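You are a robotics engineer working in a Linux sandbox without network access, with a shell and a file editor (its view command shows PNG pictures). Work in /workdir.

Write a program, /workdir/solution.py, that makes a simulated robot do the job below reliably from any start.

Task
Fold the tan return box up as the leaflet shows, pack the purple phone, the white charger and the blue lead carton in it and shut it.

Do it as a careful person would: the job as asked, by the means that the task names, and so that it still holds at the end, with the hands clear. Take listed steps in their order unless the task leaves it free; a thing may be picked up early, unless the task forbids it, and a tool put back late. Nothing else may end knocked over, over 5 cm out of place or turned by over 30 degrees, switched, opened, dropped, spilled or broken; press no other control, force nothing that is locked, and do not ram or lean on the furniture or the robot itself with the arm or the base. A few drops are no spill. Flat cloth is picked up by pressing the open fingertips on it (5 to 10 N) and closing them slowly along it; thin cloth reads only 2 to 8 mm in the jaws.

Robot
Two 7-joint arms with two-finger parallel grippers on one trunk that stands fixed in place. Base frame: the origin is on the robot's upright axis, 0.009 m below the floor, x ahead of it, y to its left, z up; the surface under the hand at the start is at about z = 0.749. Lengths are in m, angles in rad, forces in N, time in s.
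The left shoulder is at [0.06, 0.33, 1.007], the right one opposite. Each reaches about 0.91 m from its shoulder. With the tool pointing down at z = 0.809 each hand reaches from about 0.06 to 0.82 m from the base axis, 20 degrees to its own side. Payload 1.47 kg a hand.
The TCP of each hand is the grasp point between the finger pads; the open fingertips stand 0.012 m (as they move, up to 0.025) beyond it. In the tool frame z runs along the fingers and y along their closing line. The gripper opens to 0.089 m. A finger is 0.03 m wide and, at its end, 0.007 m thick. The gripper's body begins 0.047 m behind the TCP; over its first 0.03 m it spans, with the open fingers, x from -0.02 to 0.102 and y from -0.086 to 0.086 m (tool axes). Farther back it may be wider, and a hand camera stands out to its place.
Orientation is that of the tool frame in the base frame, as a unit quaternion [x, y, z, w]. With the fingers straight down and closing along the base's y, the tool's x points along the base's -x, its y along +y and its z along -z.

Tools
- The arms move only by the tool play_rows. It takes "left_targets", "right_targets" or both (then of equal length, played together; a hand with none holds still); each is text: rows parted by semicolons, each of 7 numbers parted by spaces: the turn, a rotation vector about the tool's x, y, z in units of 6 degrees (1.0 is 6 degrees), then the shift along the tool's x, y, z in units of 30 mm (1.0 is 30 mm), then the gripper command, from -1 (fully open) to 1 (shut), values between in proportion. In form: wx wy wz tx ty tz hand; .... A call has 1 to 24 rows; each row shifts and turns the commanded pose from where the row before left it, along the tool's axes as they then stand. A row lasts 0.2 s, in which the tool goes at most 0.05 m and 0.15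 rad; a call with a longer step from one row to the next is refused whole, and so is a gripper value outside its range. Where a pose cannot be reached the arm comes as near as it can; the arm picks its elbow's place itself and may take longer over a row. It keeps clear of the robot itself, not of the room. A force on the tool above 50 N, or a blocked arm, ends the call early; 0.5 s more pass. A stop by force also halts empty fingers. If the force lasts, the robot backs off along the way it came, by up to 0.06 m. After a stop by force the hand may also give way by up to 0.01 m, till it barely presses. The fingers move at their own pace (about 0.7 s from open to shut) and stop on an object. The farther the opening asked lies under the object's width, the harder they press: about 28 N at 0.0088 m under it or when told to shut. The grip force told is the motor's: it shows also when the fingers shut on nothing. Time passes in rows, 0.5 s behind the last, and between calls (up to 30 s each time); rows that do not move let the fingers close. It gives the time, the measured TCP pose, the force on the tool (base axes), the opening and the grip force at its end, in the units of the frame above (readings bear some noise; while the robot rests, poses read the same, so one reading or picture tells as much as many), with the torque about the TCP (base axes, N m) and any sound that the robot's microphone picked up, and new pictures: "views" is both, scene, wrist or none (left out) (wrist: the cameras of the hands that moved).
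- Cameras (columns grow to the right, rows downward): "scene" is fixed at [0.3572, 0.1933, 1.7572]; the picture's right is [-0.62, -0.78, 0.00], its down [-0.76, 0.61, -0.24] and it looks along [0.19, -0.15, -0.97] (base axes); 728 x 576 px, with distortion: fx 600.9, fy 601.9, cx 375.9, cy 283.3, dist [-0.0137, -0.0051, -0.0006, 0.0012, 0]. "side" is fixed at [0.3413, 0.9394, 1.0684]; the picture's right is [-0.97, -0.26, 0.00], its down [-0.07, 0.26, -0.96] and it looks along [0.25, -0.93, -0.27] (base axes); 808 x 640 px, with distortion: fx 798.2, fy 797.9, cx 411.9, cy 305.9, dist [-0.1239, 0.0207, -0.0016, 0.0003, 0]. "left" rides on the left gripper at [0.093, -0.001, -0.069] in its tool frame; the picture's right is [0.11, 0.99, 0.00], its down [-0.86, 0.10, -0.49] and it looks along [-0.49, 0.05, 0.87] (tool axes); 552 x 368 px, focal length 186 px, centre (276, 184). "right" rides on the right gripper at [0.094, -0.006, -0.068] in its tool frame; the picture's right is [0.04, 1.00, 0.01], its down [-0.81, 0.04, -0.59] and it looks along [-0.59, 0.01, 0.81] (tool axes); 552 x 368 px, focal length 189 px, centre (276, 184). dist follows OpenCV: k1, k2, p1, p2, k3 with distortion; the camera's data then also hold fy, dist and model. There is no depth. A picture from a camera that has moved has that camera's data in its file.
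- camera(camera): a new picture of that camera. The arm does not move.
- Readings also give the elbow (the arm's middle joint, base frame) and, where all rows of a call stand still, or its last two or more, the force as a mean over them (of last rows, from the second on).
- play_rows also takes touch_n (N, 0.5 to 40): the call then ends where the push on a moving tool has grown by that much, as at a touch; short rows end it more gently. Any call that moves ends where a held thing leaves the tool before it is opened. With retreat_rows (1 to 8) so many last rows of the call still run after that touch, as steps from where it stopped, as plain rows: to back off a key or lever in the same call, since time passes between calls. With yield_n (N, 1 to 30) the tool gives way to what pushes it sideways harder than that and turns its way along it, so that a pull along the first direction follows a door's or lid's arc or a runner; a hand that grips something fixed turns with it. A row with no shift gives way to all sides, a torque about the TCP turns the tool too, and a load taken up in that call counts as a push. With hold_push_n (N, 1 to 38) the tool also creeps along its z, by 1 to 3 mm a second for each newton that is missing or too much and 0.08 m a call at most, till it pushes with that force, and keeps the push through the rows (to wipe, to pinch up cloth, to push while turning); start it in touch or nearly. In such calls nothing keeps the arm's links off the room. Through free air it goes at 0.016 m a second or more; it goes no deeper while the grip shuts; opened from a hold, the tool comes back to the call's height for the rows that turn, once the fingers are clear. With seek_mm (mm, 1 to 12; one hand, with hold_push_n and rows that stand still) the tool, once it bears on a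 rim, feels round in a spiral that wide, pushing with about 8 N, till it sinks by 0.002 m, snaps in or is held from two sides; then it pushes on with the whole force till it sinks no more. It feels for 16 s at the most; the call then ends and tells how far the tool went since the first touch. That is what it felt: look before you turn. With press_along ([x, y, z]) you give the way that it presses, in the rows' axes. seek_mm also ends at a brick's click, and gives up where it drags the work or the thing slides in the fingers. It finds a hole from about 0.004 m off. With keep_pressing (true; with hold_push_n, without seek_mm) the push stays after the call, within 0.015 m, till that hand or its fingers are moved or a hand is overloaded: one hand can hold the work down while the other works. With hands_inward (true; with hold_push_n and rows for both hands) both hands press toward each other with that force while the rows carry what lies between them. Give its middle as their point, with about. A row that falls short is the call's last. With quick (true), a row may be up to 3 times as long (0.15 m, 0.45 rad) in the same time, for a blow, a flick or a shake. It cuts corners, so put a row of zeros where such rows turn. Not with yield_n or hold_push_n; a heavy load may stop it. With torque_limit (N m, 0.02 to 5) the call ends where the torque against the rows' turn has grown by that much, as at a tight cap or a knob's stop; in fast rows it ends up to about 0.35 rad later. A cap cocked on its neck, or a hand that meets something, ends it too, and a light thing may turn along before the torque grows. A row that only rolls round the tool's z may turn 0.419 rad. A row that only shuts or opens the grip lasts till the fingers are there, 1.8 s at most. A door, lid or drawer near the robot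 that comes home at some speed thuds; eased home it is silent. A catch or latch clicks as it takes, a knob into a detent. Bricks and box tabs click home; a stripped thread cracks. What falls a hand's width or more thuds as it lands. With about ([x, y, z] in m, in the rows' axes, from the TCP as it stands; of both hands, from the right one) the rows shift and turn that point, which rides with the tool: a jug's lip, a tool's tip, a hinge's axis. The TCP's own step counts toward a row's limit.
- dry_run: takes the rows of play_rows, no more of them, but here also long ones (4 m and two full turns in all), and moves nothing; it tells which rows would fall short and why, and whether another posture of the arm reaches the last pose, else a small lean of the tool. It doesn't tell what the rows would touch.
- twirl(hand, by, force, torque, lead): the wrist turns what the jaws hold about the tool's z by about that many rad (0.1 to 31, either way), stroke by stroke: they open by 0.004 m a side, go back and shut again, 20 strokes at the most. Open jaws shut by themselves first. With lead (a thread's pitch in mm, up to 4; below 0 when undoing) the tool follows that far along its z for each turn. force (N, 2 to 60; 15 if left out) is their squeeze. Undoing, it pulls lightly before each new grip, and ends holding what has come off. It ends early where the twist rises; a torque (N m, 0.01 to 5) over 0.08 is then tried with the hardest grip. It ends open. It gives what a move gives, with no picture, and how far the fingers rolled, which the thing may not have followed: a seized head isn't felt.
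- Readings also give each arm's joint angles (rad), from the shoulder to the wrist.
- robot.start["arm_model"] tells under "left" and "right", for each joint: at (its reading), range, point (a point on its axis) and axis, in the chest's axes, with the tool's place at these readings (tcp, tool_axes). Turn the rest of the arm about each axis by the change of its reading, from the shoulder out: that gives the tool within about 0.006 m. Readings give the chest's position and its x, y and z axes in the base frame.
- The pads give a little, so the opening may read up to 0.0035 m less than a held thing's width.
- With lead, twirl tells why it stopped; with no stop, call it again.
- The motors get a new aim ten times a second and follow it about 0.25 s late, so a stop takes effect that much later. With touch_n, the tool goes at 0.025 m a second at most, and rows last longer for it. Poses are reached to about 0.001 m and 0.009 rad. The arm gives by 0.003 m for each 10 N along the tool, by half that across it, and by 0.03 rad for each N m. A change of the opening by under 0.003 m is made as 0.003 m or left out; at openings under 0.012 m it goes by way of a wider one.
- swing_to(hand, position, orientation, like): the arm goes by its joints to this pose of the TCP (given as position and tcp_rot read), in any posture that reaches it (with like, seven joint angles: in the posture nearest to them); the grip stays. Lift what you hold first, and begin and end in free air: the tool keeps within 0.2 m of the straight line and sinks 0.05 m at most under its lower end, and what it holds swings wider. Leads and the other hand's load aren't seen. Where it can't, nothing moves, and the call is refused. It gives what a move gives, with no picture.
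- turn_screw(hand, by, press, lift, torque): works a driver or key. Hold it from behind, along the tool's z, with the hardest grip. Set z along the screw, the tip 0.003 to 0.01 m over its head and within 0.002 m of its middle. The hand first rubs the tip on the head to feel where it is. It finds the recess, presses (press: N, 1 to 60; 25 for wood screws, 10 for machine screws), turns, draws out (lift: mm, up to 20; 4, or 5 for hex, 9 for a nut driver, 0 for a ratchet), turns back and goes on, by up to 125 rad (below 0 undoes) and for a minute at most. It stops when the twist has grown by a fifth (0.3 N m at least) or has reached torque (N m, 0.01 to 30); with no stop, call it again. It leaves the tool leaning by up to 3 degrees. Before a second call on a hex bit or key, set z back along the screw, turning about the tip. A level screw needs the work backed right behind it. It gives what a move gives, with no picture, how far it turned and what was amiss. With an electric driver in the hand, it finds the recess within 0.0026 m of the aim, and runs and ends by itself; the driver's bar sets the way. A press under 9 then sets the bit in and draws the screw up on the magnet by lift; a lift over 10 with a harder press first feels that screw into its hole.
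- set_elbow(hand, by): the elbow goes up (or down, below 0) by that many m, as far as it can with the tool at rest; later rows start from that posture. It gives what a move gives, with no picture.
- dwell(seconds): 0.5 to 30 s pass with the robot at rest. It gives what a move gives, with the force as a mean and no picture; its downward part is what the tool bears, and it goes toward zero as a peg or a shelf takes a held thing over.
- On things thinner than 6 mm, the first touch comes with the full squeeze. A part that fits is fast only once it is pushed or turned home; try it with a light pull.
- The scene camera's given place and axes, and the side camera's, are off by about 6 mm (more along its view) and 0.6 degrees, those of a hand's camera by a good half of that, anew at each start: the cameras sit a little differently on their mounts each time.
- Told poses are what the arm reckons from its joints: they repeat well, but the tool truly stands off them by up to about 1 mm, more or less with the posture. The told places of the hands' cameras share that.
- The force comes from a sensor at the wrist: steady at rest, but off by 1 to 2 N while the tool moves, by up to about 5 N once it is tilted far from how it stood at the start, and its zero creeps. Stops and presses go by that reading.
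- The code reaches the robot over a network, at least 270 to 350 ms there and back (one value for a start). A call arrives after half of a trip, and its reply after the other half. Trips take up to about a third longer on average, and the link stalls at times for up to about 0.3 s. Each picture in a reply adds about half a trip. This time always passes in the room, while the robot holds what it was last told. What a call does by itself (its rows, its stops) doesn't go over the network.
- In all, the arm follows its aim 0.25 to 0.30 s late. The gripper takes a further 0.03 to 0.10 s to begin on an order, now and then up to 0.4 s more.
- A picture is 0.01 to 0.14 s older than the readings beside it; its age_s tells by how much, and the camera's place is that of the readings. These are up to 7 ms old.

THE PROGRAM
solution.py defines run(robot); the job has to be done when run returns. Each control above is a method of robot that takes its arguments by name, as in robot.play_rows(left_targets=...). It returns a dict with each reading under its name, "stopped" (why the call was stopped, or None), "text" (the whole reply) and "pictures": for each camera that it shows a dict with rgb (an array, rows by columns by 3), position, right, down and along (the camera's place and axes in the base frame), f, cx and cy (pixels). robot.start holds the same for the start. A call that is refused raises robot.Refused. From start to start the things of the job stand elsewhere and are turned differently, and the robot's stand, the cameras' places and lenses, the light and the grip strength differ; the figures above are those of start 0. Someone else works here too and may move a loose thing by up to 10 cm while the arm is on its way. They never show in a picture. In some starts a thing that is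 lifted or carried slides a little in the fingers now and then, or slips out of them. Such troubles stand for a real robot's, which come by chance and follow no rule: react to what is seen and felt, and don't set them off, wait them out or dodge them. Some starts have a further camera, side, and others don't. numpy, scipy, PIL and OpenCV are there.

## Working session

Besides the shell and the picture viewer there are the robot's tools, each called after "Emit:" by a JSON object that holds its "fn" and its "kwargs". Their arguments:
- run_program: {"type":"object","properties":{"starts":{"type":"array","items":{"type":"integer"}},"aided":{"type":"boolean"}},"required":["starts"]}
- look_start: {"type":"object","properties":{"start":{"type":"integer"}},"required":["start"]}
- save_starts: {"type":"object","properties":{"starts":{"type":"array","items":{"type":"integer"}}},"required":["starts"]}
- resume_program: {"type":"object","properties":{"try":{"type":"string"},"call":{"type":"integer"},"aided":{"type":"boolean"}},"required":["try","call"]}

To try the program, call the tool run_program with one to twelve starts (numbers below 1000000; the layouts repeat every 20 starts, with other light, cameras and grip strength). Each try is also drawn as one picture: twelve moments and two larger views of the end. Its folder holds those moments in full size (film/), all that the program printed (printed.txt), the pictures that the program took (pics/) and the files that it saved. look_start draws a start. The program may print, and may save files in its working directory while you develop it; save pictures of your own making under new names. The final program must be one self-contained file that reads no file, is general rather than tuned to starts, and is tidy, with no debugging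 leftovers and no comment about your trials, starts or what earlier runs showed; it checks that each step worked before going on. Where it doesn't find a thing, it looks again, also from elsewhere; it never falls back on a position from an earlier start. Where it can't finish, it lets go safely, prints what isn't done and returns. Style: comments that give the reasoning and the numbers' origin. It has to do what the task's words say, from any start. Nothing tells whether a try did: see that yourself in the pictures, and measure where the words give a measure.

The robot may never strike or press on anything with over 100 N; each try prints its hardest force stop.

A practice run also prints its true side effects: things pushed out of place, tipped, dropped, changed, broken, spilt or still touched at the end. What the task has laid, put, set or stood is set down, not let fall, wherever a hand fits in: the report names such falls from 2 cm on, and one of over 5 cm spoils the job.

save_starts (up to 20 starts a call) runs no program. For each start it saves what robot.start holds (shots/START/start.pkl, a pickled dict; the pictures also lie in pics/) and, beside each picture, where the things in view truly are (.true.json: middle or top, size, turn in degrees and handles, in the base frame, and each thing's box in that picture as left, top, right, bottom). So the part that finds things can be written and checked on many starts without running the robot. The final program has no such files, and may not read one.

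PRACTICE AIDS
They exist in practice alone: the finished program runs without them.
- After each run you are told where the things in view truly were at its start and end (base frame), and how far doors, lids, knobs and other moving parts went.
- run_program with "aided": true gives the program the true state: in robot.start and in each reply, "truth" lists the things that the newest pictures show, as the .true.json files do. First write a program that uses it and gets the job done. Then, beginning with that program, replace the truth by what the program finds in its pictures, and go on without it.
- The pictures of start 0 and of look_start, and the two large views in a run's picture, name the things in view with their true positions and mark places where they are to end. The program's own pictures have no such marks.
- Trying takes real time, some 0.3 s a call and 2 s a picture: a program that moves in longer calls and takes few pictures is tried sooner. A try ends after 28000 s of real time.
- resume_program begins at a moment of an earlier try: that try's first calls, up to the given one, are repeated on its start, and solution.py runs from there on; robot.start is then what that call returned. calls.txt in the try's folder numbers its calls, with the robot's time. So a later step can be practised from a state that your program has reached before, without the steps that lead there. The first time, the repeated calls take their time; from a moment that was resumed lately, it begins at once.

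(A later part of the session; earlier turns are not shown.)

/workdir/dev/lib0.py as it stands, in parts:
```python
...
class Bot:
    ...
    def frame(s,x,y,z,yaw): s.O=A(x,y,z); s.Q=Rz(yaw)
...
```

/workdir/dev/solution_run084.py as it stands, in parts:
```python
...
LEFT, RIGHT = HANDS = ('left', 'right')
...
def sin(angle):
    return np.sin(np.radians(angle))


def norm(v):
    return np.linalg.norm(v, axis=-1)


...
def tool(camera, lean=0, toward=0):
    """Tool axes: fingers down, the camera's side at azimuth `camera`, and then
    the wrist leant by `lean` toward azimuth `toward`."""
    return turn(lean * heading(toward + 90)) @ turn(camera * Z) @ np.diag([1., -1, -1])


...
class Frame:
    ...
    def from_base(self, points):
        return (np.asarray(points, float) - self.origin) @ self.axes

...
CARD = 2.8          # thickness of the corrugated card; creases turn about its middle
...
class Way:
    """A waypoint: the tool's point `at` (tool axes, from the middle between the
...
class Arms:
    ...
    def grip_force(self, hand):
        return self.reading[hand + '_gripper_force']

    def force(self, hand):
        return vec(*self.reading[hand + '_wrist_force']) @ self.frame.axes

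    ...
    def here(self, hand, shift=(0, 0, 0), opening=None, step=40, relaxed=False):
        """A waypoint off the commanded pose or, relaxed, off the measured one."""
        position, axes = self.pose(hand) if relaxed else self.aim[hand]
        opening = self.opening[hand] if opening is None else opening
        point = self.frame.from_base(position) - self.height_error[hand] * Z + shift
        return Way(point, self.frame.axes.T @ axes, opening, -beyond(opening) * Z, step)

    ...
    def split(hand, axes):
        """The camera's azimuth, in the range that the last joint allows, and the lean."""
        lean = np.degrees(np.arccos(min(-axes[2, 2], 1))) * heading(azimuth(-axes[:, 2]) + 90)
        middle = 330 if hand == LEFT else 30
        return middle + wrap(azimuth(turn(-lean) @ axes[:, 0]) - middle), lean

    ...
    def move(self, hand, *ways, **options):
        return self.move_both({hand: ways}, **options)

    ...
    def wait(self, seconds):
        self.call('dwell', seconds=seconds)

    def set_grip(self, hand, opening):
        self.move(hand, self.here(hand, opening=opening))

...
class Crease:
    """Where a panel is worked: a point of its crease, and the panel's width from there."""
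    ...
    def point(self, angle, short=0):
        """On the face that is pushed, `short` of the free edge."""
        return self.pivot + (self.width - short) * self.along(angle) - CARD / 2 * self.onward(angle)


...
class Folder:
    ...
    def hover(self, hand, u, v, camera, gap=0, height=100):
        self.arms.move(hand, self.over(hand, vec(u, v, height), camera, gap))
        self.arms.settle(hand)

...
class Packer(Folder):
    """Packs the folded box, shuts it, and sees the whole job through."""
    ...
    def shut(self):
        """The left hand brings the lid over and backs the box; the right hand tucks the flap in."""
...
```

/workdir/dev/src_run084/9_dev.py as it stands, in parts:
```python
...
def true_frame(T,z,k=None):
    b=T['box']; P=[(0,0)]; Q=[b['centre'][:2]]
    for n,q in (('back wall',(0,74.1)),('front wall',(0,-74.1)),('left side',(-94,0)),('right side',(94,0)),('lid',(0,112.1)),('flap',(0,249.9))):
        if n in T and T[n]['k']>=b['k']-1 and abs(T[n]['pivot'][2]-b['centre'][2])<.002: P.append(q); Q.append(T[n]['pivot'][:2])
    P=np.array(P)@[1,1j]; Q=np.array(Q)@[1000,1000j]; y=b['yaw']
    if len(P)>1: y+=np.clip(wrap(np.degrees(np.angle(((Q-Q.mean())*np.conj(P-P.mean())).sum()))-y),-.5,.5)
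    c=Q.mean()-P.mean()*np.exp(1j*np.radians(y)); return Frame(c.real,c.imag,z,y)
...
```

View /workdir/dev/a.png

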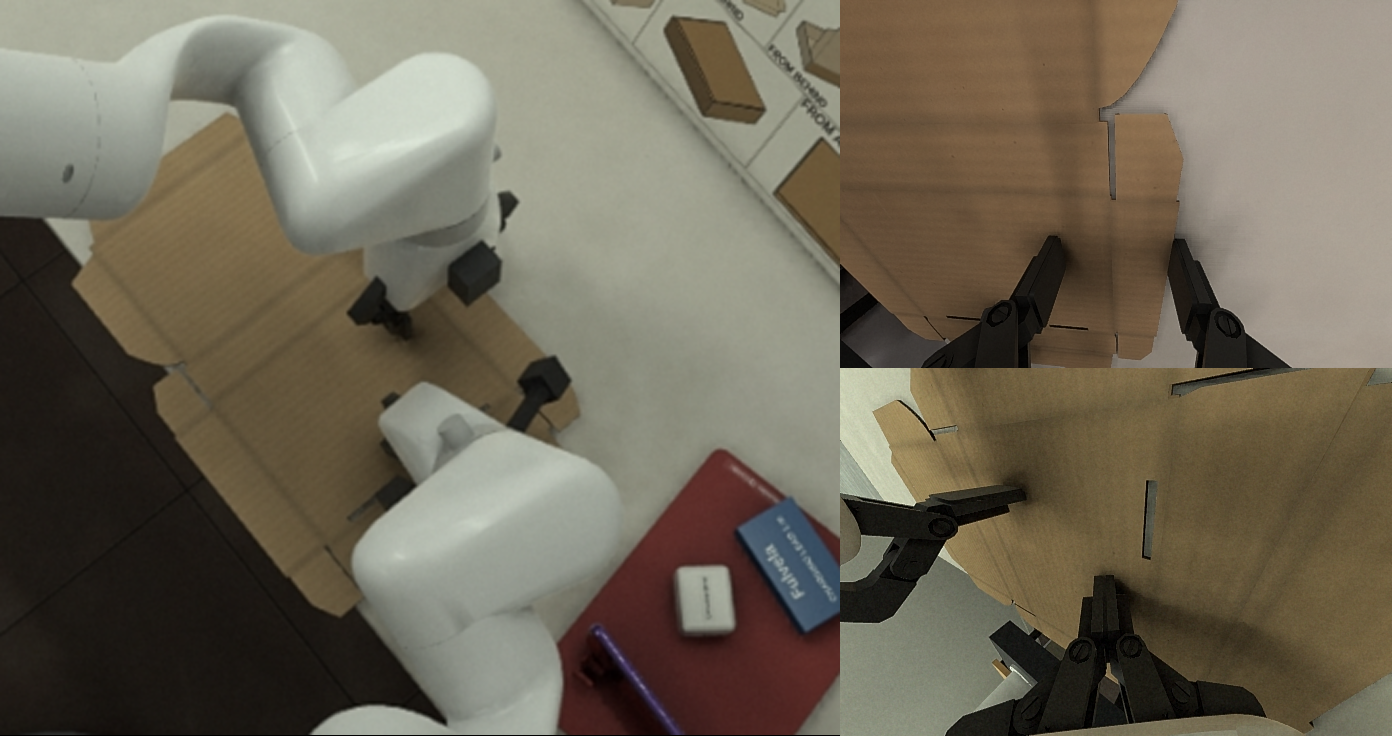

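```bash
cd /workdir && ./t 85.308 'side up|back wall' | grep -E "=====|pinch|bend|look|hold" | grep -v overbend; cat > solution.py <<'E'
import numpy as np
def run(robot):
    print(robot.start['stopped'])
    for o in (robot.start,):
        for h in ('left','right'):
            print(h, np.round(np.array(o[h+'_position'])*1000,1), o[h+'_wrist_force'], o[h+'_wrist_torque'], o[h+'_finger_gap'], o[h+'_gripper_force'], o[h+'_joint angles'])
    for c in ('scene','left','right'): robot.camera(camera=c)
E
```

```text
===== fold the right side up
[56] hold L:-19.9,270.4,170.2 F-0.0,0.3,-0.3 g29.9/0 R:0.3,-40.9,88.2 F-0.7,0.0,0.1 g0.0/18 |  | box -0.7,0.9 0
   look err [ 0.7 -0.2] 0.14
[59] hold R:0.5,-41.1,3.8 F0.0,-1.2,32.5 g0.0/18 |  | box -0.4,0.5 0
   look err [ 0.9 -0.1] 0.05 RS=0(0.0)
[63] pinch L:94.5,29.9,1.3 F1.0,-0.1,8.6 g86.1/4 |  | box -0.8,0.3 0
[64] pinch L:95.1,29.4,1.5 F-2.7,1.2,17.6 g72.0/9 |  | box -0.8,0.3 0
[65] pinch L:95.3,29.4,1.4 F5.7,-1.5,15.8 g71.2/11 |  | box -0.8,0.3 0
[66] pinch L:93.9,29.5,5.3 F7.6,-1.2,14.0 g72.3/14 | RS=13 | box -0.8,0.3 0
[67] pinch L:93.3,29.6,7.0 F8.4,-1.2,12.5 g72.0/12 | RS=18 | box -0.8,0.3 0
[68] pinch L:93.3,29.7,9.1 F8.7,-0.6,13.6 g69.7/12 | RS=24 | box -0.8,0.3 0
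[69] pinch L:92.7,29.7,10.0 F7.4,-1.1,13.8 g69.7/12 | RS=27 | box -0.8,0.3 0
[70] pinch L:91.9,29.6,11.0 F7.4,-0.9,13.3 g69.7/12 | RS=30 | box -0.8,0.3 0
[71] pinch L:94.6,29.6,11.8 F0.1,0.2,-0.1 g84.5/0 | RS=10 | box -0.8,0.3 0
[72] bend L:115.1,29.8,4.7 F0.2,0.2,0.0 g44.5/0 |  | box -0.8,0.3 0
[73] bend L:56.4,30.2,28.4 F3.3,0.7,3.5 g45.2/2 | RS=118 | box -0.8,0.3 0
[75] bend L:98.2,30.0,73.9 F-0.0,0.1,-0.4 g44.5/0 | RS=64 | box -0.8,0.3 0
   look err [ 0.7 -0.3] 0.12 RS=88(87.3)
===== fold the left side up
   look err [ 0.6 -0.5] 0.20 LS=0(0.0)
[85] pinch L:-93.8,29.5,1.0 F-0.4,0.6,9.0 g86.3/4 |  | box -1.0,0.5 -0
[86] pinch L:-94.5,29.3,1.2 F-5.4,1.1,18.7 g74.9/13 |  | box -1.0,0.5 -0
[87] pinch L:-94.4,29.3,1.2 F-2.6,-0.9,16.4 g74.9/13 |  | box 0.0,0.6 -0
[88] pinch L:-93.8,29.3,5.6 F-3.5,-2.0,14.8 g74.4/13 | LS=14 | box 0.0,0.6 -0
[89] pinch L:-93.3,29.5,7.5 F-4.2,0.2,15.5 g73.6/13 | LS=18 | box 0.0,0.6 -0
[90] pinch L:-92.9,29.5,8.8 F-3.1,-0.8,13.9 g72.8/11 | LS=23 | box 0.0,0.6 -0
[91] pinch L:-88.6,29.7,9.3 F-0.2,0.2,2.7 g67.1/0 | LS=5 | box 0.0,0.6 -0 stopped in row 1 (left hand): the held thing left the tool; the commanded pose is now the measured one
[92] pinch L:-88.6,29.5,8.1 F6.0,-1.4,10.2 g69.2/5 R:0.6,-41.0,3.6 F-2.1,-3.8,36.7 g0.0/18 |  | box 0.0,0.6 -0
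[93] pinch L:-88.7,30.2,9.2 F5.3,-1.5,9.4 g69.2/4 |  | box 0.0,0.6 -0
[94] pinch L:-95.6,30.0,11.3 F0.2,0.4,-0.1 g84.5/0 |  | box 0.0,0.6 -0
[95] bend L:-115.5,30.1,3.4 F0.8,-0.9,2.0 g43.9/0 |  | box 0.0,0.6 -0
[96] bend L:-58.2,29.8,27.0 F-3.5,-0.1,2.8 g45.2/2 | LS=116 | box 1.0,0.7 -0
[98] bend L:-99.3,31.1,72.4 F0.3,0.1,-0.2 g44.5/0 | LS=63 | box 1.0,0.7 -0
   look err [0.6 0.4] -0.01 LS=88(88.3)
===== raise the back wall
[196] hold L:-20.8,270.3,170.3 F-0.0,0.1,-0.4 g29.9/0 R:-0.4,149.6,87.9 F-0.3,-0.6,0.3 g0.0/16 |  | box -0.5,0.7 0
   look err [0.2 0.1] -0.03 BW=0(-0.0) LID=0(0.0)
[199] hold R:-0.6,149.8,5.3 F-1.4,-5.0,33.1 g0.0/16 |  | box -0.1,-0.0 0
   look err [ 0.4 -0.2] 0.03 BW=0(-0.1) LID=0(0.1)
[203] pinch L:-0.9,241.7,1.1 F-0.8,1.1,8.4 g86.1/4 |  | box -0.4,-0.4 0
[204] pinch L:-0.6,243.0,1.1 F-3.1,1.9,17.9 g72.8/10 |  | box -0.4,-0.4 0
[205] pinch L:-0.6,242.9,1.0 F1.2,4.8,16.2 g72.3/12 |  | box -0.4,-0.4 0
[206] pinch L:-0.7,242.1,4.6 F2.3,5.7,14.5 g72.8/13 | F=13 | box -0.4,-0.4 0
[207] pinch L:-0.6,242.0,5.7 F3.3,5.1,12.6 g72.0/11 | F=17 | box -0.4,-0.4 0
[208] pinch L:-0.8,242.0,7.1 F1.4,5.2,15.9 g70.5/12 | F=21 | box -0.4,-0.4 0
[209] pinch L:-1.0,235.6,5.7 F-1.4,-0.2,2.9 g65.5/1 | F=5 | box -0.5,0.6 0 stopped in row 1 (left hand): the held thing left the tool; the commanded pose is now the measured one
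[210] pinch L:-1.5,235.0,3.8 F1.8,-5.2,9.2 g67.6/5 R:-0.5,149.9,5.4 F-3.0,-4.2,33.7 g0.0/16 |  | box -0.5,0.6 0
[211] pinch L:-4.0,238.7,0.9 F1.3,-1.6,3.6 g66.8/2 |  | box -0.5,0.6 0
[212] pinch L:-0.0,242.7,10.4 F0.0,-0.1,-0.3 g84.0/0 |  | box -0.5,0.6 0
[213] bend L:-0.2,262.6,3.8 F-1.7,-0.0,2.7 g43.9/1 |  | box -0.5,0.6 0
[214] bend L:0.3,246.6,23.0 F-1.9,10.4,2.9 g46.3/5 | F=49 | box -0.5,0.6 0
[216] bend L:-0.2,257.4,54.9 F-0.1,0.3,-0.6 g43.9/0 | F=18 | box -0.5,0.6 0
[220] hold R:0.3,-10.1,3.1 F-5.3,-1.9,38.6 g0.0/16 |  | box 0.6,-0.2 0
[221] hold R:0.3,-10.1,3.1 F-5.3,-2.1,34.2 g0.0/16 |  | box 0.6,-0.2 0
   look err [ 0.2 -0.8] -0.19 BW=41(41.6) LID=0(-0.5)
```

Emit:
{"fn": "resume_program", "kwargs": {"try": "084_start308", "call": 89}}

```text
start 308: the program ran to its end; ended at 173 s after 3 calls; force stops 0; side effects: return box is still touched; picture: runs/089_start308/film.png
truly, at the start (base frame, m): tan return box middle [0.51, 0.053, 0.732], turned 29.0 degrees; purple phone middle [0.328, -0.187, 0.764], turned 171.0 degrees; tan return box inside top [0.509, 0.055, 0.734], turned 29.0 degrees; white charger middle [0.385, -0.241, 0.747], turned 22.0 degrees; blue lead carton middle [0.451, -0.296, 0.746], turned 113.0 degrees; red job board middle [0.41, -0.241, 0.743], turned 44.0 degrees; tan return box left back ear middle [0.367, 0.08, 0.732], turned to 0.0 degrees (shut 90.0, open 0.0); tan return box left side middle [0.411, -0.001, 0.732], turned to 0.0 degrees (shut 90.0, open 0.0); tan return box back wall middle [0.466, 0.135, 0.732], turned to -0.0 degrees (shut 90.0, open 0.0); tan return box left lid wing middle [0.331, 0.165, 0.732], turned to 0.0 degrees (shut 90.0, open 0.0); tan return box left front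 ear middle [0.456, -0.084, 0.732], turned to 0.0 degrees (shut 90.0, open 0.0); tan return box lid middle [0.423, 0.212, 0.732], turned to 0.0 degrees (shut 90.0, open 0.0); tan return box front wall middle [0.555, -0.029, 0.732], turned to -0.0 degrees (shut 90.0, open 0.0); tan return box wall top middle [0.566, -0.049, 0.732], turned to 0.0 degrees (shut 90.0, open 0.0); tan return box inner wall middle [0.576, -0.068, 0.732], turned to 0.0 degrees (shut 90.0, open 0.0); tan return box right back ear middle [0.565, 0.188, 0.732], turned to 0.0 degrees (shut 90.0, open 0.0)
truly, at the end (base frame, m): tan return box middle [0.464, 0.115, 0.732], turned -5.0 degrees; purple phone middle [0.328, -0.187, 0.764], turned 171.0 degrees; tan return box inside top [0.464, 0.117, 0.734], turned -5.0 degrees; white charger middle [0.385, -0.241, 0.747], turned 22.0 degrees; blue lead carton middle [0.451, -0.296, 0.746], turned 113.0 degrees; tan return box front wall middle [0.455, 0.022, 0.732], turned to 0.0 degrees (shut 90.0, open 0.0); tan return box left side middle [0.351, 0.125, 0.732], turned to 0.0 degrees (shut 90.0, open 0.0); tan return box wall top middle [0.453, 0.0, 0.732], turned to -0.1 degrees (shut 90.0, open 0.0); tan return box left back ear middle [0.359, 0.217, 0.732], turned to 0.0 degrees (shut 90.0, open 0.0); tan return box inner wall middle [0.451, -0.022, 0.732], turned to 0.1 degrees (shut 90.0, open 0.0); tan return box right side middle [0.558, 0.106, 0.751], turned to 87.9 degrees (shut 90.0, open 0.0); tan return box back wall middle [0.472, 0.208, 0.732], turned to 0.0 degrees (shut 90.0, open 0.0); tan return box right front ear middle [0.564, 0.016, 0.751], turned to -37.8 degrees (shut 90.0, open 0.0); tan return box left front ear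 middle [0.343, 0.031, 0.732], turned to 0.0 degrees (shut 90.0, open 0.0); tan return box left lid wing middle [0.377, 0.307, 0.732], turned to 0.0 degrees (shut 90.0, open 0.0); tan return box lid middle [0.48, 0.295, 0.732], turned to -0.0 degrees (shut 90.0, open 0.0)
truly, parts that move: tan return box left back ear turns from 90 (shut) to 0 (open) degrees: 0 at the start, 0 to 0 on the way, 0 at the end; tan return box left side turns from 90 (shut) to 0 (open) degrees: 0 at the start, 0 to 13.3 on the way, 0 at the end; tan return box back wall turns from 90 (shut) to 0 (open) degrees: -0 at the start, -0 to -0 on the way, 0 at the end; tan return box left lid wing turns from 90 (shut) to 0 (open) degrees: 0 at the start, 0 to 0 on the way, 0 at the end; tan return box left front ear turns from 90 (shut) to 0 (open) degrees: 0 at the start, 0 to 0 on the way, 0 at the end; tan return box lid turns from 90 (shut) to 0 (open) degrees: 0 at the start, 0 to 0 on the way, -0 at the end; tan return box front wall turns from 90 (shut) to 0 (open) degrees: -0 at the start, -0 to -0 on the way, 0 at the end; tan return box wall top turns from 90 (shut) to 0 (open) degrees: 0 at the start, -0.1 to 0 on the way, -0.1 at the end
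stopped in row 1 (left hand): the held thing left the tool; the commanded pose is now the measured one
left [379.5 152.6 757.3] [0.0, 0.4, 2.4] [-0.01, -0.07, 0.0] 0.0692 0.7 [0.337, 0.175, 0.145, 2.524, 0.059, 0.567, 1.911]
right [459.   58.6 756.5] [-1.0, -1.0, 2.9] [0.04, -0.05, -0.04] 0.0 18.5 [0.291, 0.562, 0.473, 2.124, 1.171, 0.208, -0.382]
```

```bash
cd /workdir && cat > dev/p1.py <<'E'
import glob,re,sys
lo=int(sys.argv[1])
for d in sorted(glob.glob('/workdir/runs/*/trace.txt')):
    r=d.split('/')[-2]
    if int(r[:3])<lo: continue
    out=[];cur=None;step='';shut=[]
    for l in open(d):
        if l.startswith('====='): step=l.split()[3][0].upper()
        m=re.search(r'L:\S+ F\S+ g0\.0/(\d+)',l)
        if m: shut.append(int(m[1]))
        m=re.match(r'\[\d+\] \d+s pinch\S* L:(\S+) F(\S+) g([\d.]+)/(\d+)',l)
        if m:
            if cur is None: cur=[]
            a=re.search(r'\b(RS|LS|F)=(\d+)',l)
            cur.append((float(m[3]),int(m[4]),int(a[2]) if a else None,'left the tool' in l))
        elif cur:
            ang=[c[2] for c in cur if c[2] is not None]
            slip=any(c[3] for c in cur) or any(c[1]<6 for c in cur[2:-1])
            out.append(f"{step}:{cur[1][0]:.0f}>{cur[2][0]:.0f}/{cur[2][1]} {max(ang,default=0)}>{ang[-1] if ang else 0}{'*' if slip else ' '}" if len(cur)>2 else step+':?'); cur=None
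        if "didn't come up" in l: out.append('FAIL')
    if out: print(r[:3],r[9:].ljust(3),sorted(shut)[len(shut)//2] if shut else '?',' | '.join(out))
E
python dev/p1.py 70
```

```text
070 11  21 R:73>80/0 8>8  | L:73>80/0 10>10  | L:73>80/0 0>0  | L:74>80/0 0>0  | L:74>80/0 11>11 
070 18  18 R:73>80/0 10>10  | L:74>80/0 9>9  | L:73>81/0 0>0  | L:74>57/0 0>0* | FAIL | L:76>58/1 0>0* | FAIL | L:76>81/0 0>0  | L:73>81/0 17>17 
070 19  23 R:72>80/0 8>8  | L:75>80/0 13>13 
070 2   19 R:73>81/0 7>7  | L:73>81/0 10>10  | L:73>80/0 0>0  | L:73>79/0 0>0  | L:73>80/0 16>16 
070 7   23 R:72>80/0 7>7  | L:74>80/0 11>11  | L:72>80/0 0>0  | L:74>80/0 0>0  | L:73>80/0 10>10 
072 1   23 R:70>58/1 2>2* | FAIL | R:69>58/3 8>8  | R:68>54/1 14>7* | L:70>80/0 9>9  | L:67>57/1 0>0* | L:70>80/0 0>0  | L:69>80/0 9>9 
072 12  23 R:70>80/0 3>3  | FAIL | R:70>80/0 6>6  | L:73>80/0 10>10  | L:69>80/0 0>0  | L:72>80/0 0>0  | L:70>80/0 9>9 
072 27  21 R:68>60/0 8>8  | R:68>57/1 14>9* | L:71>80/0 9>9  | L:68>80/0 0>0  | L:70>80/0 0>0  | L:70>80/0 12>12 
072 3   23 R:69>80/0 8>8  | L:72>80/0 11>11  | L:69>80/0 0>0  | L:72>80/0 0>0  | L:70>80/0 11>11 
072 31  23 R:68>80/0 7>7  | L:69>80/0 7>7  | L:69>80/0 0>0  | L:70>80/0 0>0  | L:69>80/0 14>14 
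072 39  23 R:69>58/0 5>5* | L:71>80/0 9>9 
072 5   23 R:69>58/0 5>5  | R:70>80/0 0>0  | L:72>80/0 12>12  | L:70>80/0 0>0  | L:72>80/0 0>0  | L:70>80/0 12>12 
072 6   20 R:69>80/0 7>7  | L:70>80/0 11>11  | L:69>80/0 0>0  | L:70>80/0 0>0  | L:70>80/0 7>7 
073 1   23 S:72>56/0 7>7* | S:72>80/0 11>11  | S:72>80/0 12>12  | S:73>80/0 15>15  | 4:78>78/0 0>0  | 4:78>74/1 15>15  | 4:78>75/1 12>12* | 4:79>78/0 10>10  | 6:76>72/0 11>11  | 6:78>78/0 10>10  | 6:77>78/0 11>11  | 6:78>78/0 10>10  | 4:77>78/0 13>13  | 4:79>78/0 12>12  | 4:78>68/0 13>13* | 4:79>78/0 7>7  | 6:76>78/0 13>13  | 6:77>78/0 10>10  | 6:78>78/0 11>11  | 6:81>78/0 0>0  | 3:78>78/1 0>0* | 3:80>78/0 13>13  | 3:79>78/0 10>10  | 3:79>78/0 9>9 
073 12  20 S:72>80/0 8>8  | S:72>80/0 13>13  | S:73>80/0 9>9  | S:74>80/0 14>14  | 4:79>78/0 10>10  | 4:80>75/0 10>10  | 4:81>78/0 11>11  | 4:82>78/0 4>4  | 6:79>78/0 0>0  | 6:83>77/17 0>0* | 6:79>78/0 4>4  | 6:82>78/0 1>1  | 4:84>80/18 9>9* | 4:80>78/0 16>16  | 4:82>78/0 3>3  | 4:83>78/0 1>1  | 6:78>78/0 11>11  | 6:80>78/0 14>14  | 6:84>67/0 0>0* | 6:76>78/0 1>1  | 3:84>80/18 0>0* | 3:80>78/0 13>13* | 3:82>78/0 1>1  | 3:80>76/0 0>0*
073 18  20 S:73>81/0 8>8  | S:71>80/0 14>14  | S:74>81/0 10>10  | S:73>80/0 11>11  | 4:78>78/0 12>12  | 4:80>78/0 13>13  | 4:81>78/0 12>12  | 4:83>78/0 10>10  | 6:78>78/0 13>13  | 6:81>78/0 16>16  | 6:82>81/19 11>11* | 6:83>78/0 9>9  | 4:79>78/0 15>15  | 4:79>78/0 16>16  | 4:79>78/0 14>14  | 4:81>78/0 15>15  | 6:79>65/2 16>16  | 6:83>66/1 13>13  | 6:81>66/0 12>7* | 6:83>78/0 0>0  | 3:79>78/0 12>12  | 3:82>78/0 14>14* | 3:80>78/0 12>12  | 3:81>78/0 12>12 
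073 27  23 S:73>58/0 6>6* | S:70>69/2 10>10* | S:72>80/0 11>11  | S:72>80/0 14>14  | 4:78>78/0 10>10  | 4:79>78/0 11>11  | 4:78>78/0 12>12  | 4:81>78/0 9>9  | 6:76>70/1 20>20  | 6:78>78/0 12>12  | 6:81>78/28 13>13* | 6:81>78/0 10>10  | 4:78>78/0 13>13  | 4:78>78/0 11>11  | 4:79>78/0 12>12  | 4:83>78/0 11>11  | 6:75>78/0 11>11  | 6:78>78/0 10>10  | 6:82>78/0 0>0  | 6:84>78/0 6>6  | 3:79>78/0 11>11  | 3:80>78/0 12>12  | 3:80>78/0 11>11  | 3:84>78/0 8>8 
073 5   22 S:72>80/0 7>7  | S:73>80/0 10>10  | S:73>80/0 8>8  | S:74>80/0 12>12  | 4:79>78/0 0>0  | 4:80>78/0 11>11  | 4:80>78/0 11>11  | 4:82>78/0 10>10  | 6:78>73/2 14>14  | 6:80>73/0 13>13  | 6:78>78/0 11>11  | 6:80>78/0 9>9  | 4:80>78/0 15>15  | 4:80>78/0 15>15  | 4:80>78/0 11>11  | 4:82>78/0 11>11  | 6:78>78/0 10>10  | 6:79>78/0 8>8  | 6:81>65/0 12>12  | 6:82>78/0 6>6  | 3:80>78/0 0>0  | 3:81>79/0 10>10* | 3:80>78/0 9>9  | 3:82>78/0 9>9 
073 9   22 S:73>80/0 8>8  | S:72>80/0 13>13  | S:73>80/0 8>8  | S:75>80/0 14>14  | 4:79>78/0 0>0  | 4:80>78/0 12>12  | 4:80>78/0 6>6  | 4:82>78/0 6>6  | 6:78>78/0 9>9  | 6:79>78/0 10>10  | 6:80>78/0 6>6  | 6:81>78/0 6>6  | 4:80>78/0 15>15  | 4:80>78/0 16>16  | 4:79>78/0 9>9  | 4:81>78/0 7>7  | 6:78>78/0 12>12  | 6:80>78/0 15>15  | 6:79>78/0 12>12  | 6:82>78/0 7>7  | 3:80>78/0 10>10* | 3:80>78/0 12>12* | 3:81>78/0 9>9  | 3:83>78/0 7>7 
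074 31  ? B:73>80/0 16>16 
075 31  ? B:73>80/0 16>16 
076 10  22 R:73>58/0 5>5* | L:74>80/0 7>7  | B:73>80/0 6>6 
076 14  22 R:72>80/0 8>8  | L:74>80/0 9>9  | B:73>80/0 9>9 
076 26  22 R:72>80/0 8>8  | L:74>80/0 9>9  | B:73>80/0 0>0  | FAIL | B:73>80/0 12>12 
076 31  19 R:74>80/0 7>7  | L:72>80/0 7>7  | B:72>80/0 12>12 
076 39  23 R:72>80/0 7>7  | L:73>80/0 12>12  | B:72>80/0 14>14 
076 8   22 R:73>58/1 6>6* | L:73>80/0 11>11  | B:73>80/0 12>12 
077 13  22 R:72>58/0 5>5* | L:74>80/0 8>8  | B:73>80/0 11>11 
077 16  18 R:74>58/0 2>2* | FAIL | R:74>80/0 8>8  | L:74>57/0 0>0* | FAIL | L:74>57/0 4>4* | FAIL | L:74>80/0 14>14  | B:73>58/0 8>8* | B:74>80/0 25>25 
077 17  23 R:73>80/0 7>7  | L:74>80/0 10>10  | B:73>80/0 11>11 
077 20  17 R:74>80/0 0>0  | FAIL | R:74>80/0 2>2  | FAIL | R:74>80/0 7>7  | L:75>80/0 12>12  | B:74>59/0 4>4* | B:74>80/0 21>21 
077 24  23 R:72>80/0 11>11  | L:74>80/0 14>14  | B:72>80/0 15>15 
077 26  23 R:72>80/0 8>8  | L:74>80/0 9>9  | B:72>80/0 8>8 
077 39  20 R:73>80/0 8>8  | L:73>80/0 10>10  | B:73>80/0 12>12  | B:73>80/0 24>24 
078 20  ? 1:73>76/18 7>7  | 1:? | 1:74>74/19 10>10  | 1:? | 1:74>76/18 11>11  | 1:? | 1:74>75/19 8>8  | 1:? | 1:73>76/17 9>9  | 1:? | 1:74>76/17 11>11  | 1:? | 1:72>74/18 9>9  | 1:? | 1:74>77/18 10>10  | 1:? | 1:76>77/20 12>12  | 1:? | 1:72>72/18 10>10  | 1:? | 1:73>72/18 11>11  | 1:? | 1:76>77/20 12>12  | 1:? | 1:73>78/18 7>7  | 1:? | 1:73>77/19 8>8  | 1:? | 1:76>79/14 11>11  | 5:? | 5:73>76/19 8>8  | 5:? | 5:73>76/19 8>8  | 5:? | 5:75>76/18 10>10  | 1:? | 1:72>74/19 9>9  | 1:? | 1:74>76/19 10>10  | 1:? | 1:75>77/15 11>11  | 1:? | 1:72>74/19 11>11  | 1:? | 1:73>77/19 9>9  | 1:? | 1:75>76/18 12>12  | 1:? | 1:72>74/18 8>8  | 1:? | 1:72>74/18 8>8  | 1:? | 1:76>78/16 11>11  | 1:? | 1:73>74/13 10>10  | 1:? | 1:73>73/13 10>10  |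 1:? | 1:76>75/12 12>12 
079 20  ? 1:73>73/12 34>12  | 1:76>75/12 35>13  | 2:72>73/18 28>11  | 2:74>74/17 34>11  | 1:72>67/11 34>12  | 1:74>71/13 33>11  | 1:72>68/12 34>14  | 1:74>72/14 32>11  | 1:72>73/15 35>14  | 1:75>75/13 34>12  | 1:55>53/12 33>13  | 1:57>57/12 33>10  | 1:55>50/11 32>12  | 1:57>55/13 27>10* | 1:55>51/10 32>9  | 1:57>55/13 32>10  | 2:55>57/17 16>8  | 2:57>58/16 28>11* | 1:72>72/10 35>12  | 1:74>74/10 34>11 
080 16  18 R:72>71/13 31>10  | L:73>72/17 31>10  | B:72>72/16 32>11 
080 20  17 R:72>72/12 32>10  | L:76>76/13 31>10  | B:73>73/11 13>0* | FAIL | B:74>74/12 36>14 
080 26  20 R:71>70/16 32>10  | L:74>74/17 34>12  | B:71>71/16 30>10 
080 29  23 R:70>67/14 30>9  | L:73>72/18 32>13  | B:71>68/13 30>10 
080 39  23 R:70>68/14 31>12  | L:73>72/24 34>13  | B:71>67/13 30>10 
082 145 19 R:72>70/16 32>13  | L:74>74/18 35>13  | B:73>72/17 31>12 
082 148 17 R:70>67/13 32>9  | L:72>71/20 31>10  | B:71>68/13 30>10 
082 150 22 R:72>71/14 32>8  | L:74>74/18 31>11  | B:72>72/16 32>12 
082 151 22 R:70>66/13 31>11  | L:71>69/17 31>11  | B:71>68/17 30>10 
082 152 23 R:70>67/13 31>12  | L:73>72/24 35>13  | B:71>68/17 31>11 
082 153 18 R:70>68/14 32>9  | L:72>72/21 31>10  | B:72>68/12 30>10 
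082 154 20 R:71>70/17 32>8  | L:75>75/24 36>13  | B:72>71/15 31>11 
082 155 16 R:72>70/14 31>12  | L:75>75/20 35>13  | B:72>71/14 30>9 
082 157 23 R:71>70/16 32>9  | L:75>75/16 35>13  | B:72>71/15 30>11 
082 158 19 R:72>70/13 32>11  | L:73>73/15 31>11  | B:74>74/13 30>9 
083 154 22 R:71>69/13 32>13  | L:75>75/17 35>13  | B:72>71/15 31>11 
083 155 18 R:72>70/14 32>12  | L:76>75/20 34>12  | B:72>72/12 30>10 
083 156 22 R:71>69/12 31>9  | L:74>74/16 31>11  | B:72>71/15 30>10 
083 159 19 R:71>69/15 31>12  | L:75>74/21 36>13  | B:72>71/14 29>8 
083 264 16 R:70>68/14 31>9  | L:73>73/22 35>14  | B:72>69/14 30>10 
083 267 21 R:70>68/16 32>12  | L:74>73/17 35>13  | B:71>68/13 30>10 
085 304 20 R:70>66/15 31>8  | L:72>70/17 30>13  | B:70>66/14 30>10 
085 307 21 R:71>70/16 32>12  | L:74>74/16 34>12  | B:72>70/16 30>10 
085 308 17 R:72>71/11 30>10  | L:75>75/13 23>5* | B:73>72/12 21>5*
```

```bash
cd /workdir && ls src && sed -n '/^UPTO=None/,$p' runs/079_start20/solution.py | sed -n '7,90p'; cat runs/079_start20/printed.txt | head -40
```

```text
1_base.py
2_vision.py
3_things.py
4_arms.py
5_fold.py
6_pack.py
9_dev.py
e1.py
e2.py
e3.py
e4.py
e5.py
e6.py
e7.py
def pinch_v(self, crease, camera, G0, sq, press, inward):
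    arms, out = self.arms, crease.outward
    side = np.sign(tool(camera)[:, 1] @ out); T=self.robot.T
    def way(z, gap, squeeze=0, press=press, up=0, off=0, step=40, inward=0, on_both=False):
        angle = np.degrees(np.arcsin(z / crease.width))
        edge = crease.point(angle) * (1, 1, 0) + (z + up) * Z + off * out
        axes = tool(camera, np.degrees(np.arcsin((CARD - z) / (gap + 5))) + .3 * (z == 0), crease.out)
        y = 0 if on_both else -gap / 2 - 5
        return Way(edge + side * (y - gap / 2) * axes[:, 1], axes, gap, (0, side * y, 0), step, -press * Z - inward * out, squeeze)
    a0=T[crease.name]['now']; z0=0 if a0<2 else 38*sin(a0)+.8
    arms.move(LEFT, way(z0, G0, press=0, up=20, off=4), way(z0, G0, press=0, up=6, off=4, step=30),
              way(z0, G0, press=0, off=4, step=3), way(z0, G0, press=5 if z0 else 10, off=4, step=3, on_both=not z0))
    arms.set_grip(LEFT, G0-16)
    g=arms.gap(LEFT); r='%.0f>%.0f/%.0f:'%(a0,g,arms.grip_force(LEFT))
    o=4-(G0-g)/2; inner=crease.width*cos(a0)-g
    for z in (10,13,16,19,22):
        G=np.hypot(np.sqrt(38**2-z*z)-inner,z-CARD)
        arms.move(LEFT,*[way(z0,g,sq,off=o,inward=inward)]*2*(z==10),way(z,G,sq,off=o,inward=inward))
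        r+=' %.0f'%T[crease.name]['now']
        if z==10: r+='(%.0f/%.0f,%.0f)'%(arms.gap(LEFT),arms.grip_force(LEFT),arms.force(LEFT)@out)
        if 38*sin(T[crease.name]['now'])<z-7: break
    arms.move(LEFT, way(8, G0-4, press=0, off=4), way(0, G0, press=0, up=10, off=5))
    return r+' =%.0f'%T[crease.name]['now']
VS=[(84,6.3,18,3),(84,6.3,26,3),(84,9,14,3),(84,9,14,8),(84,6.3,18,8),(68,6.3,18,3),(68,9,18,3),(68,9,14,8),(68,6.3,26,3),(84,4,10,10)]
def exp(self, side):
    arms=self.arms; T=self.robot.T; z=arms.frame.origin[2]
    for V in VS:
        res=[]
        for name in ('right side','left side'):
            c=Crease(name,30,38)
            print('=====',V,name,file=self.robot.f)
            self.hold(RIGHT,-45)
            arms.frame=true_frame(T,z)
            self.hover(LEFT,*c.point(0,36)[:2],90,80,40)
            try: res.append(pinch_v(self,c,90,*V))
            except Trouble as t:
                res.append('!'); self.holding=(RIGHT,0); arms.move(LEFT,arms.here(LEFT,20*Z,80))
            arms.frame=true_frame(T,z)
            p=c.point(0,8)*(1,1,0)+CARD*Z; s=np.sign(tool(90)[:,1]@c.outward)
            w=lambda up,f=0,st=6: Way(p+up*Z,tool(90,3,c.out),78,(0,42*s,0),st,-f*Z)
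            arms.move(LEFT,arms.here(LEFT,14*Z),w(20,0,20),w(0),*[w(0,10,4)]*10); arms.wait(4); arms.move(LEFT,w(25,0,15)); arms.wait(3)
        print(str(V).replace(' ',''),' | '.join(res),file=open('res.txt','a'))
    raise SystemExit
Packer.fold_side=exp
time 701.8 calls 320
--
27:- pressing wall top with 20 N -> 'heard: click, click' (85,94). External hook fails on wings/flap (041) -> pinch. swing_to like=[s*az,.5,0,1.5,0,1.1,s*(az-cam)] fixes posture
28-- press offset ~30 mm (stretched arm 1mm/N) -> 'arm was blocked' stop: cap offset at 25 mm
29-- 043 call 182: wings+flap set ~57 (fold2 to 108, R holds (0,146) lean 42). Pad push bends LID hinge instead of back wall -> face grip flap + tension. back wall must be >=82 when lid passes 45..33 from shut (wing ramp hits back ears)
30-- 044: lidup by face grip + 4N tension -> BW 91. Straightening flap to -10 wipes its set -> open at 58deg and push rest with pad. Closing: drift box forward ~30mm so lid is in tension
--
36:- front hook: lean 4 (outer finger ON table), 3 N down, only 5-7 N push works (055); pinch by R on front fails (054). ./t run from to|regex = trace; dev/ed.py sub/between; dev/vw.py views/sheet/lib
37-- real sideways force = asked - ~3.5 mm of offset (joint stiction + pad give) (057)
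38-- front hook is LOST when last panel >~42deg (high push curls chain) -> ratchet: lift 17mm, rehook, lift to A=21 dwell, rehook deeper (059)
39-- front hook loss = friction cone on END FACE (alpha>=26deg for the chain). idea: push ALONG the last panel (12 N), arc about B with wall flat on table (062)
--
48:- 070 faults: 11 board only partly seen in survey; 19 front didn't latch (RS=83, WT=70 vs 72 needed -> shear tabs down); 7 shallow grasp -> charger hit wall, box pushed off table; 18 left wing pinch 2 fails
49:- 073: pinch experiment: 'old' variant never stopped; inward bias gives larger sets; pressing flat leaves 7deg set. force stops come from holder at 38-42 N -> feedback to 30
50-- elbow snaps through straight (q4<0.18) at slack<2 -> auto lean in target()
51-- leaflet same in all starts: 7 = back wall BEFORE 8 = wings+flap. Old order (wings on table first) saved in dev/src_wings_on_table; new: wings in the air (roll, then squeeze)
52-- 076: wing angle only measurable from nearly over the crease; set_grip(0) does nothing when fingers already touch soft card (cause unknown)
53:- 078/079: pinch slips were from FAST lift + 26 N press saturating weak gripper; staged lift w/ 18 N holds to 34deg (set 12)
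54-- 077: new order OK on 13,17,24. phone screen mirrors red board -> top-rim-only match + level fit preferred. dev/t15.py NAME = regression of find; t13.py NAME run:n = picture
```

```bash
cd /workdir && cat > dev/p2.py <<'E'
import glob,re,sys
import numpy as np
lo=int(sys.argv[1])
for d in sorted(glob.glob('/workdir/runs/*/trace.txt')):
    r=d.split('/')[-2]
    if int(r[:3])<lo: continue
    out=[];cur=None;step=''
    for l in open(d):
        if l.startswith('====='): step=l.split()[3][0].upper()
        m=re.match(r'\[\d+\] \d+s pinch\S* L:(\S+) F(\S+) g([\d.]+)/(\d+)',l)
        if m:
            if cur is None: cur=[]
            F=np.array(m[2].split(','),float); o={'R':(1,0,0),'L':(-1,0,0),'B':(0,1,0)}[step]
            cur.append(int(m[4])-.3*F[2]+F@o/2)
        elif cur:
            out.append(step+':'+' '.join('%2.0f'%c for c in cur[1:-1])); cur=None
        if "didn't come up" in l: out.append('FAIL')
    if out: print(r[:3],r[9:].ljust(3),' | '.join(out))
E
python dev/p2.py 80
```

```text
080 16  R: 5 13 13 13 13 12 11 | L:10 14 12 10 10 11 11 | B:10 15 13 13 12 12 13
080 20  R: 5 11 13 12 12 11 13 | L:15  9  8  7  8  8  7 | B: 5  7  9 -1 -0 -0 -1 | FAIL | B: 6  8  7  7  9  8  7
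080 26  R: 2 16 15 14 12 14 12 | L:16 15 15 13 11 12 11 | B: 5 13 12 13 11 12 10
080 29  R: 5 15 14 16 14 13 12 | L:16 16 15 15 14 13 13 | B: 9 10 14 15 13 12 11
080 39  R: 4 15 15 15 14 14 13 | L:15 21 14 13 12 12 13 | B: 8 11 14 13 12 12 12
082 145 R: 6 15 14 14 13 13 13 | L:16 14 12 10 11 12 11 | B:10 14 13 13 13 12 12
082 148 R: 3 13 15 13 14 14 13 | L:16 17 16 12 13 11 12 | B: 5 11 13 12 12 10 12
082 150 R: 4 13 13 14 12 13 12 | L:16 15 15 13 12 12 11 | B: 7 13 15 12 11 11  9
082 151 R: 3 13 16 15 13 13 12 | L:11 16 15 15 14 14 13 | B:11 17 19 16 16 15 14
082 152 R: 8 15 15 16 14 14 13 | L:23 21 14 12 13 13 13 | B: 8 15 15 14 14 13 12
082 153 R: 7 15 16 14 14 13 13 | L:13 18 16 13 13 14 12 | B:10 11 13 12 12 11 10
082 154 R: 3 17 15 15 13 12 12 | L:22 22 13 13 13 15 13 | B: 7 13 14 14 11 12 11
082 155 R: 7 15 15 15 13 12 12 | L:17 17 13 12 12  9 10 | B: 7 12 13 12 12 10 11
082 157 R: 4 16 13 16 13 13 12 | L:19 13 13 12 13 11 11 | B: 5 11 11 13 12 12 11
082 158 R: 5 13 14 12 14 13 12 | L: 9 12 12 11 11 11 11 | B: 9 10 11 10 11 10  9
083 154 R: 3 13 13 13 14 12 11 | L:20 14 13 11 12 11 12 | B: 6 11 13 12 12 11 11
083 155 R: 7 15 15 14 14 12 12 | L:19 17 11  9 10 10  9 | B: 7 10 12 11 12 11 10
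083 156 R: 1 11 12 12 11 12 11 | L:18 14 16 15 13 13 13 | B:10 13 16 15 14 15 13
083 159 R: 3 15 14 14 15 13 12 | L:18 17 15 11 12 11 11 | B: 6 10 11 12 12 11 10
083 264 R: 3 16 16 16 16 14 14 | L:14 18 15 13 13 12 13 | B: 7 11 12 11 11  9  9
083 267 R: 5 17 15 16 15 15 13 | L:14 13 11 12 11 10  9 | B: 7 11 10 10 11 10  9
085 304 R: 6 16 16 16 15 14 13 | L:15 14 13 15 14 14 13 | B: 3 12 14 13 12 12 12
085 307 R: 2 15 14 15 13 14 12 | L:13 13 14 11 11 10  9 | B: 6 12 11 12 12 12 10
085 308 R: 2  9 14 12 12 12 12 | L:10  9 10 10  8 -1 -1 -1 | B: 6 10 12 10 10  0 -0  0
```

```bash
cd /workdir && cat > src/e8.py <<'E'
def pinch_v(self, crease, camera, want, dsq, din, most):
    arms, out = self.arms, crease.outward
    side = np.sign(tool(camera)[:, 1] @ out); T=self.robot.T
    def way(angle, gap, off, press=0, squeeze=0, inward=0, up=0, step=40):
        z = crease.width * sin(angle)
        edge = crease.point(angle) * (1, 1, 0) + (z + up) * Z + off * out
        axes = tool(camera, np.degrees(np.arcsin((CARD - z) / (gap + 5))) + .3 * (z == 0), crease.out)
        y = -gap / 2 - 5 if squeeze else 0
        return Way(edge + side * (y - gap / 2) * axes[:, 1], axes, gap, (0, side * y, 0), step,
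                   -press * Z - inward * out, squeeze)
    N=lambda: arms.grip_force(LEFT)+arms.force(LEFT)@(out/2-.3*Z)
    a0=T[crease.name]['now']
    arms.move(LEFT, way(0, 84, 4, up=30), way(0, 84, 4, up=6, step=30), way(0, 84, 4, step=3),
              way(0, 84, 4, 10, step=3))
    arms.set_grip(LEFT, 68)
    gap = arms.gap(LEFT)
    off, inner = 4 - (84 - gap) / 2, crease.point(0, gap) + CARD * Z
    arms.move(LEFT, way(0, gap, off, 18, 6.3, 3.15)); k=0
    r='%.0f g%.0f N%.0f'%(a0,gap,N())
    for angle in (0, 15, 20, 25, 29, 33):
        more = N()<want and k<most
        k+=more
        if angle or more:
            arms.move(LEFT, way(angle, norm(crease.point(angle) - inner) if angle else gap, off, 18, 6.3+k*dsq, 3.15+k*din))
            r+=' %s%.0f/%.0f'%('+'*int(more),T[crease.name]['now'],N())
        if N()<3: break
    r+=' g%.0f/%.0f'%(arms.gap(LEFT),arms.grip_force(LEFT))
    arms.move(LEFT, way(12, 80, 4), way(0, 84, 5, up=10))
    t=true_frame(T,0)
    return r+' =%.0f box%s %.1f'%(T[crease.name]['now'],arms.frame.from_base(t.origin)[:2],t.yaw-arms.frame.yaw)
VS=[(13,3.1,3,1),(0,0,0,0),(13,3.1,1.5,2),(13,0,4,2),(13,3.1,3,2),(0,0,0,0),(13,3.1,3,1)]
def exp(self, side):
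    arms=self.arms; T=self.robot.T; z=arms.frame.origin[2]
    for c,cam,hold in ((Crease('left side',30,38),90,(-45,35)),(Crease('flap',249.9,29.7),0,(146,42))):
        for V in VS:
            print('=====',V,c.name,file=self.robot.f)
            self.hold(RIGHT,*hold)
            arms.frame=true_frame(T,z)
            self.hover(LEFT,*c.point(0,36)[:2],cam,80,60)
            try: res=pinch_v(self,c,cam,*V)
            except Trouble as t:
                res='!'+str(t); self.holding=(RIGHT,0); arms.move(LEFT,arms.here(LEFT,20*Z,80))
            arms.frame=true_frame(T,z)
            p=c.point(0,8)*(1,1,0)+CARD*Z; s=np.sign(tool(cam)[:,1]@c.outward)
            w=lambda up,f=0,st=6: Way(p+up*Z,tool(cam,3,c.out),78,(0,42*s,0),st,-f*Z)
            arms.move(LEFT,arms.here(LEFT,14*Z),w(20,0,20),w(0),*[w(0,10,4)]*10); arms.wait(4); arms.move(LEFT,w(25,0,15)); arms.wait(3)
            print(c.name[0],str(V).replace(' ',''),res)
    raise SystemExit
Packer.fold_side=exp
E
./mk e8 85.308 'left side up'
```

```text
resume 085_start308 call 81
```

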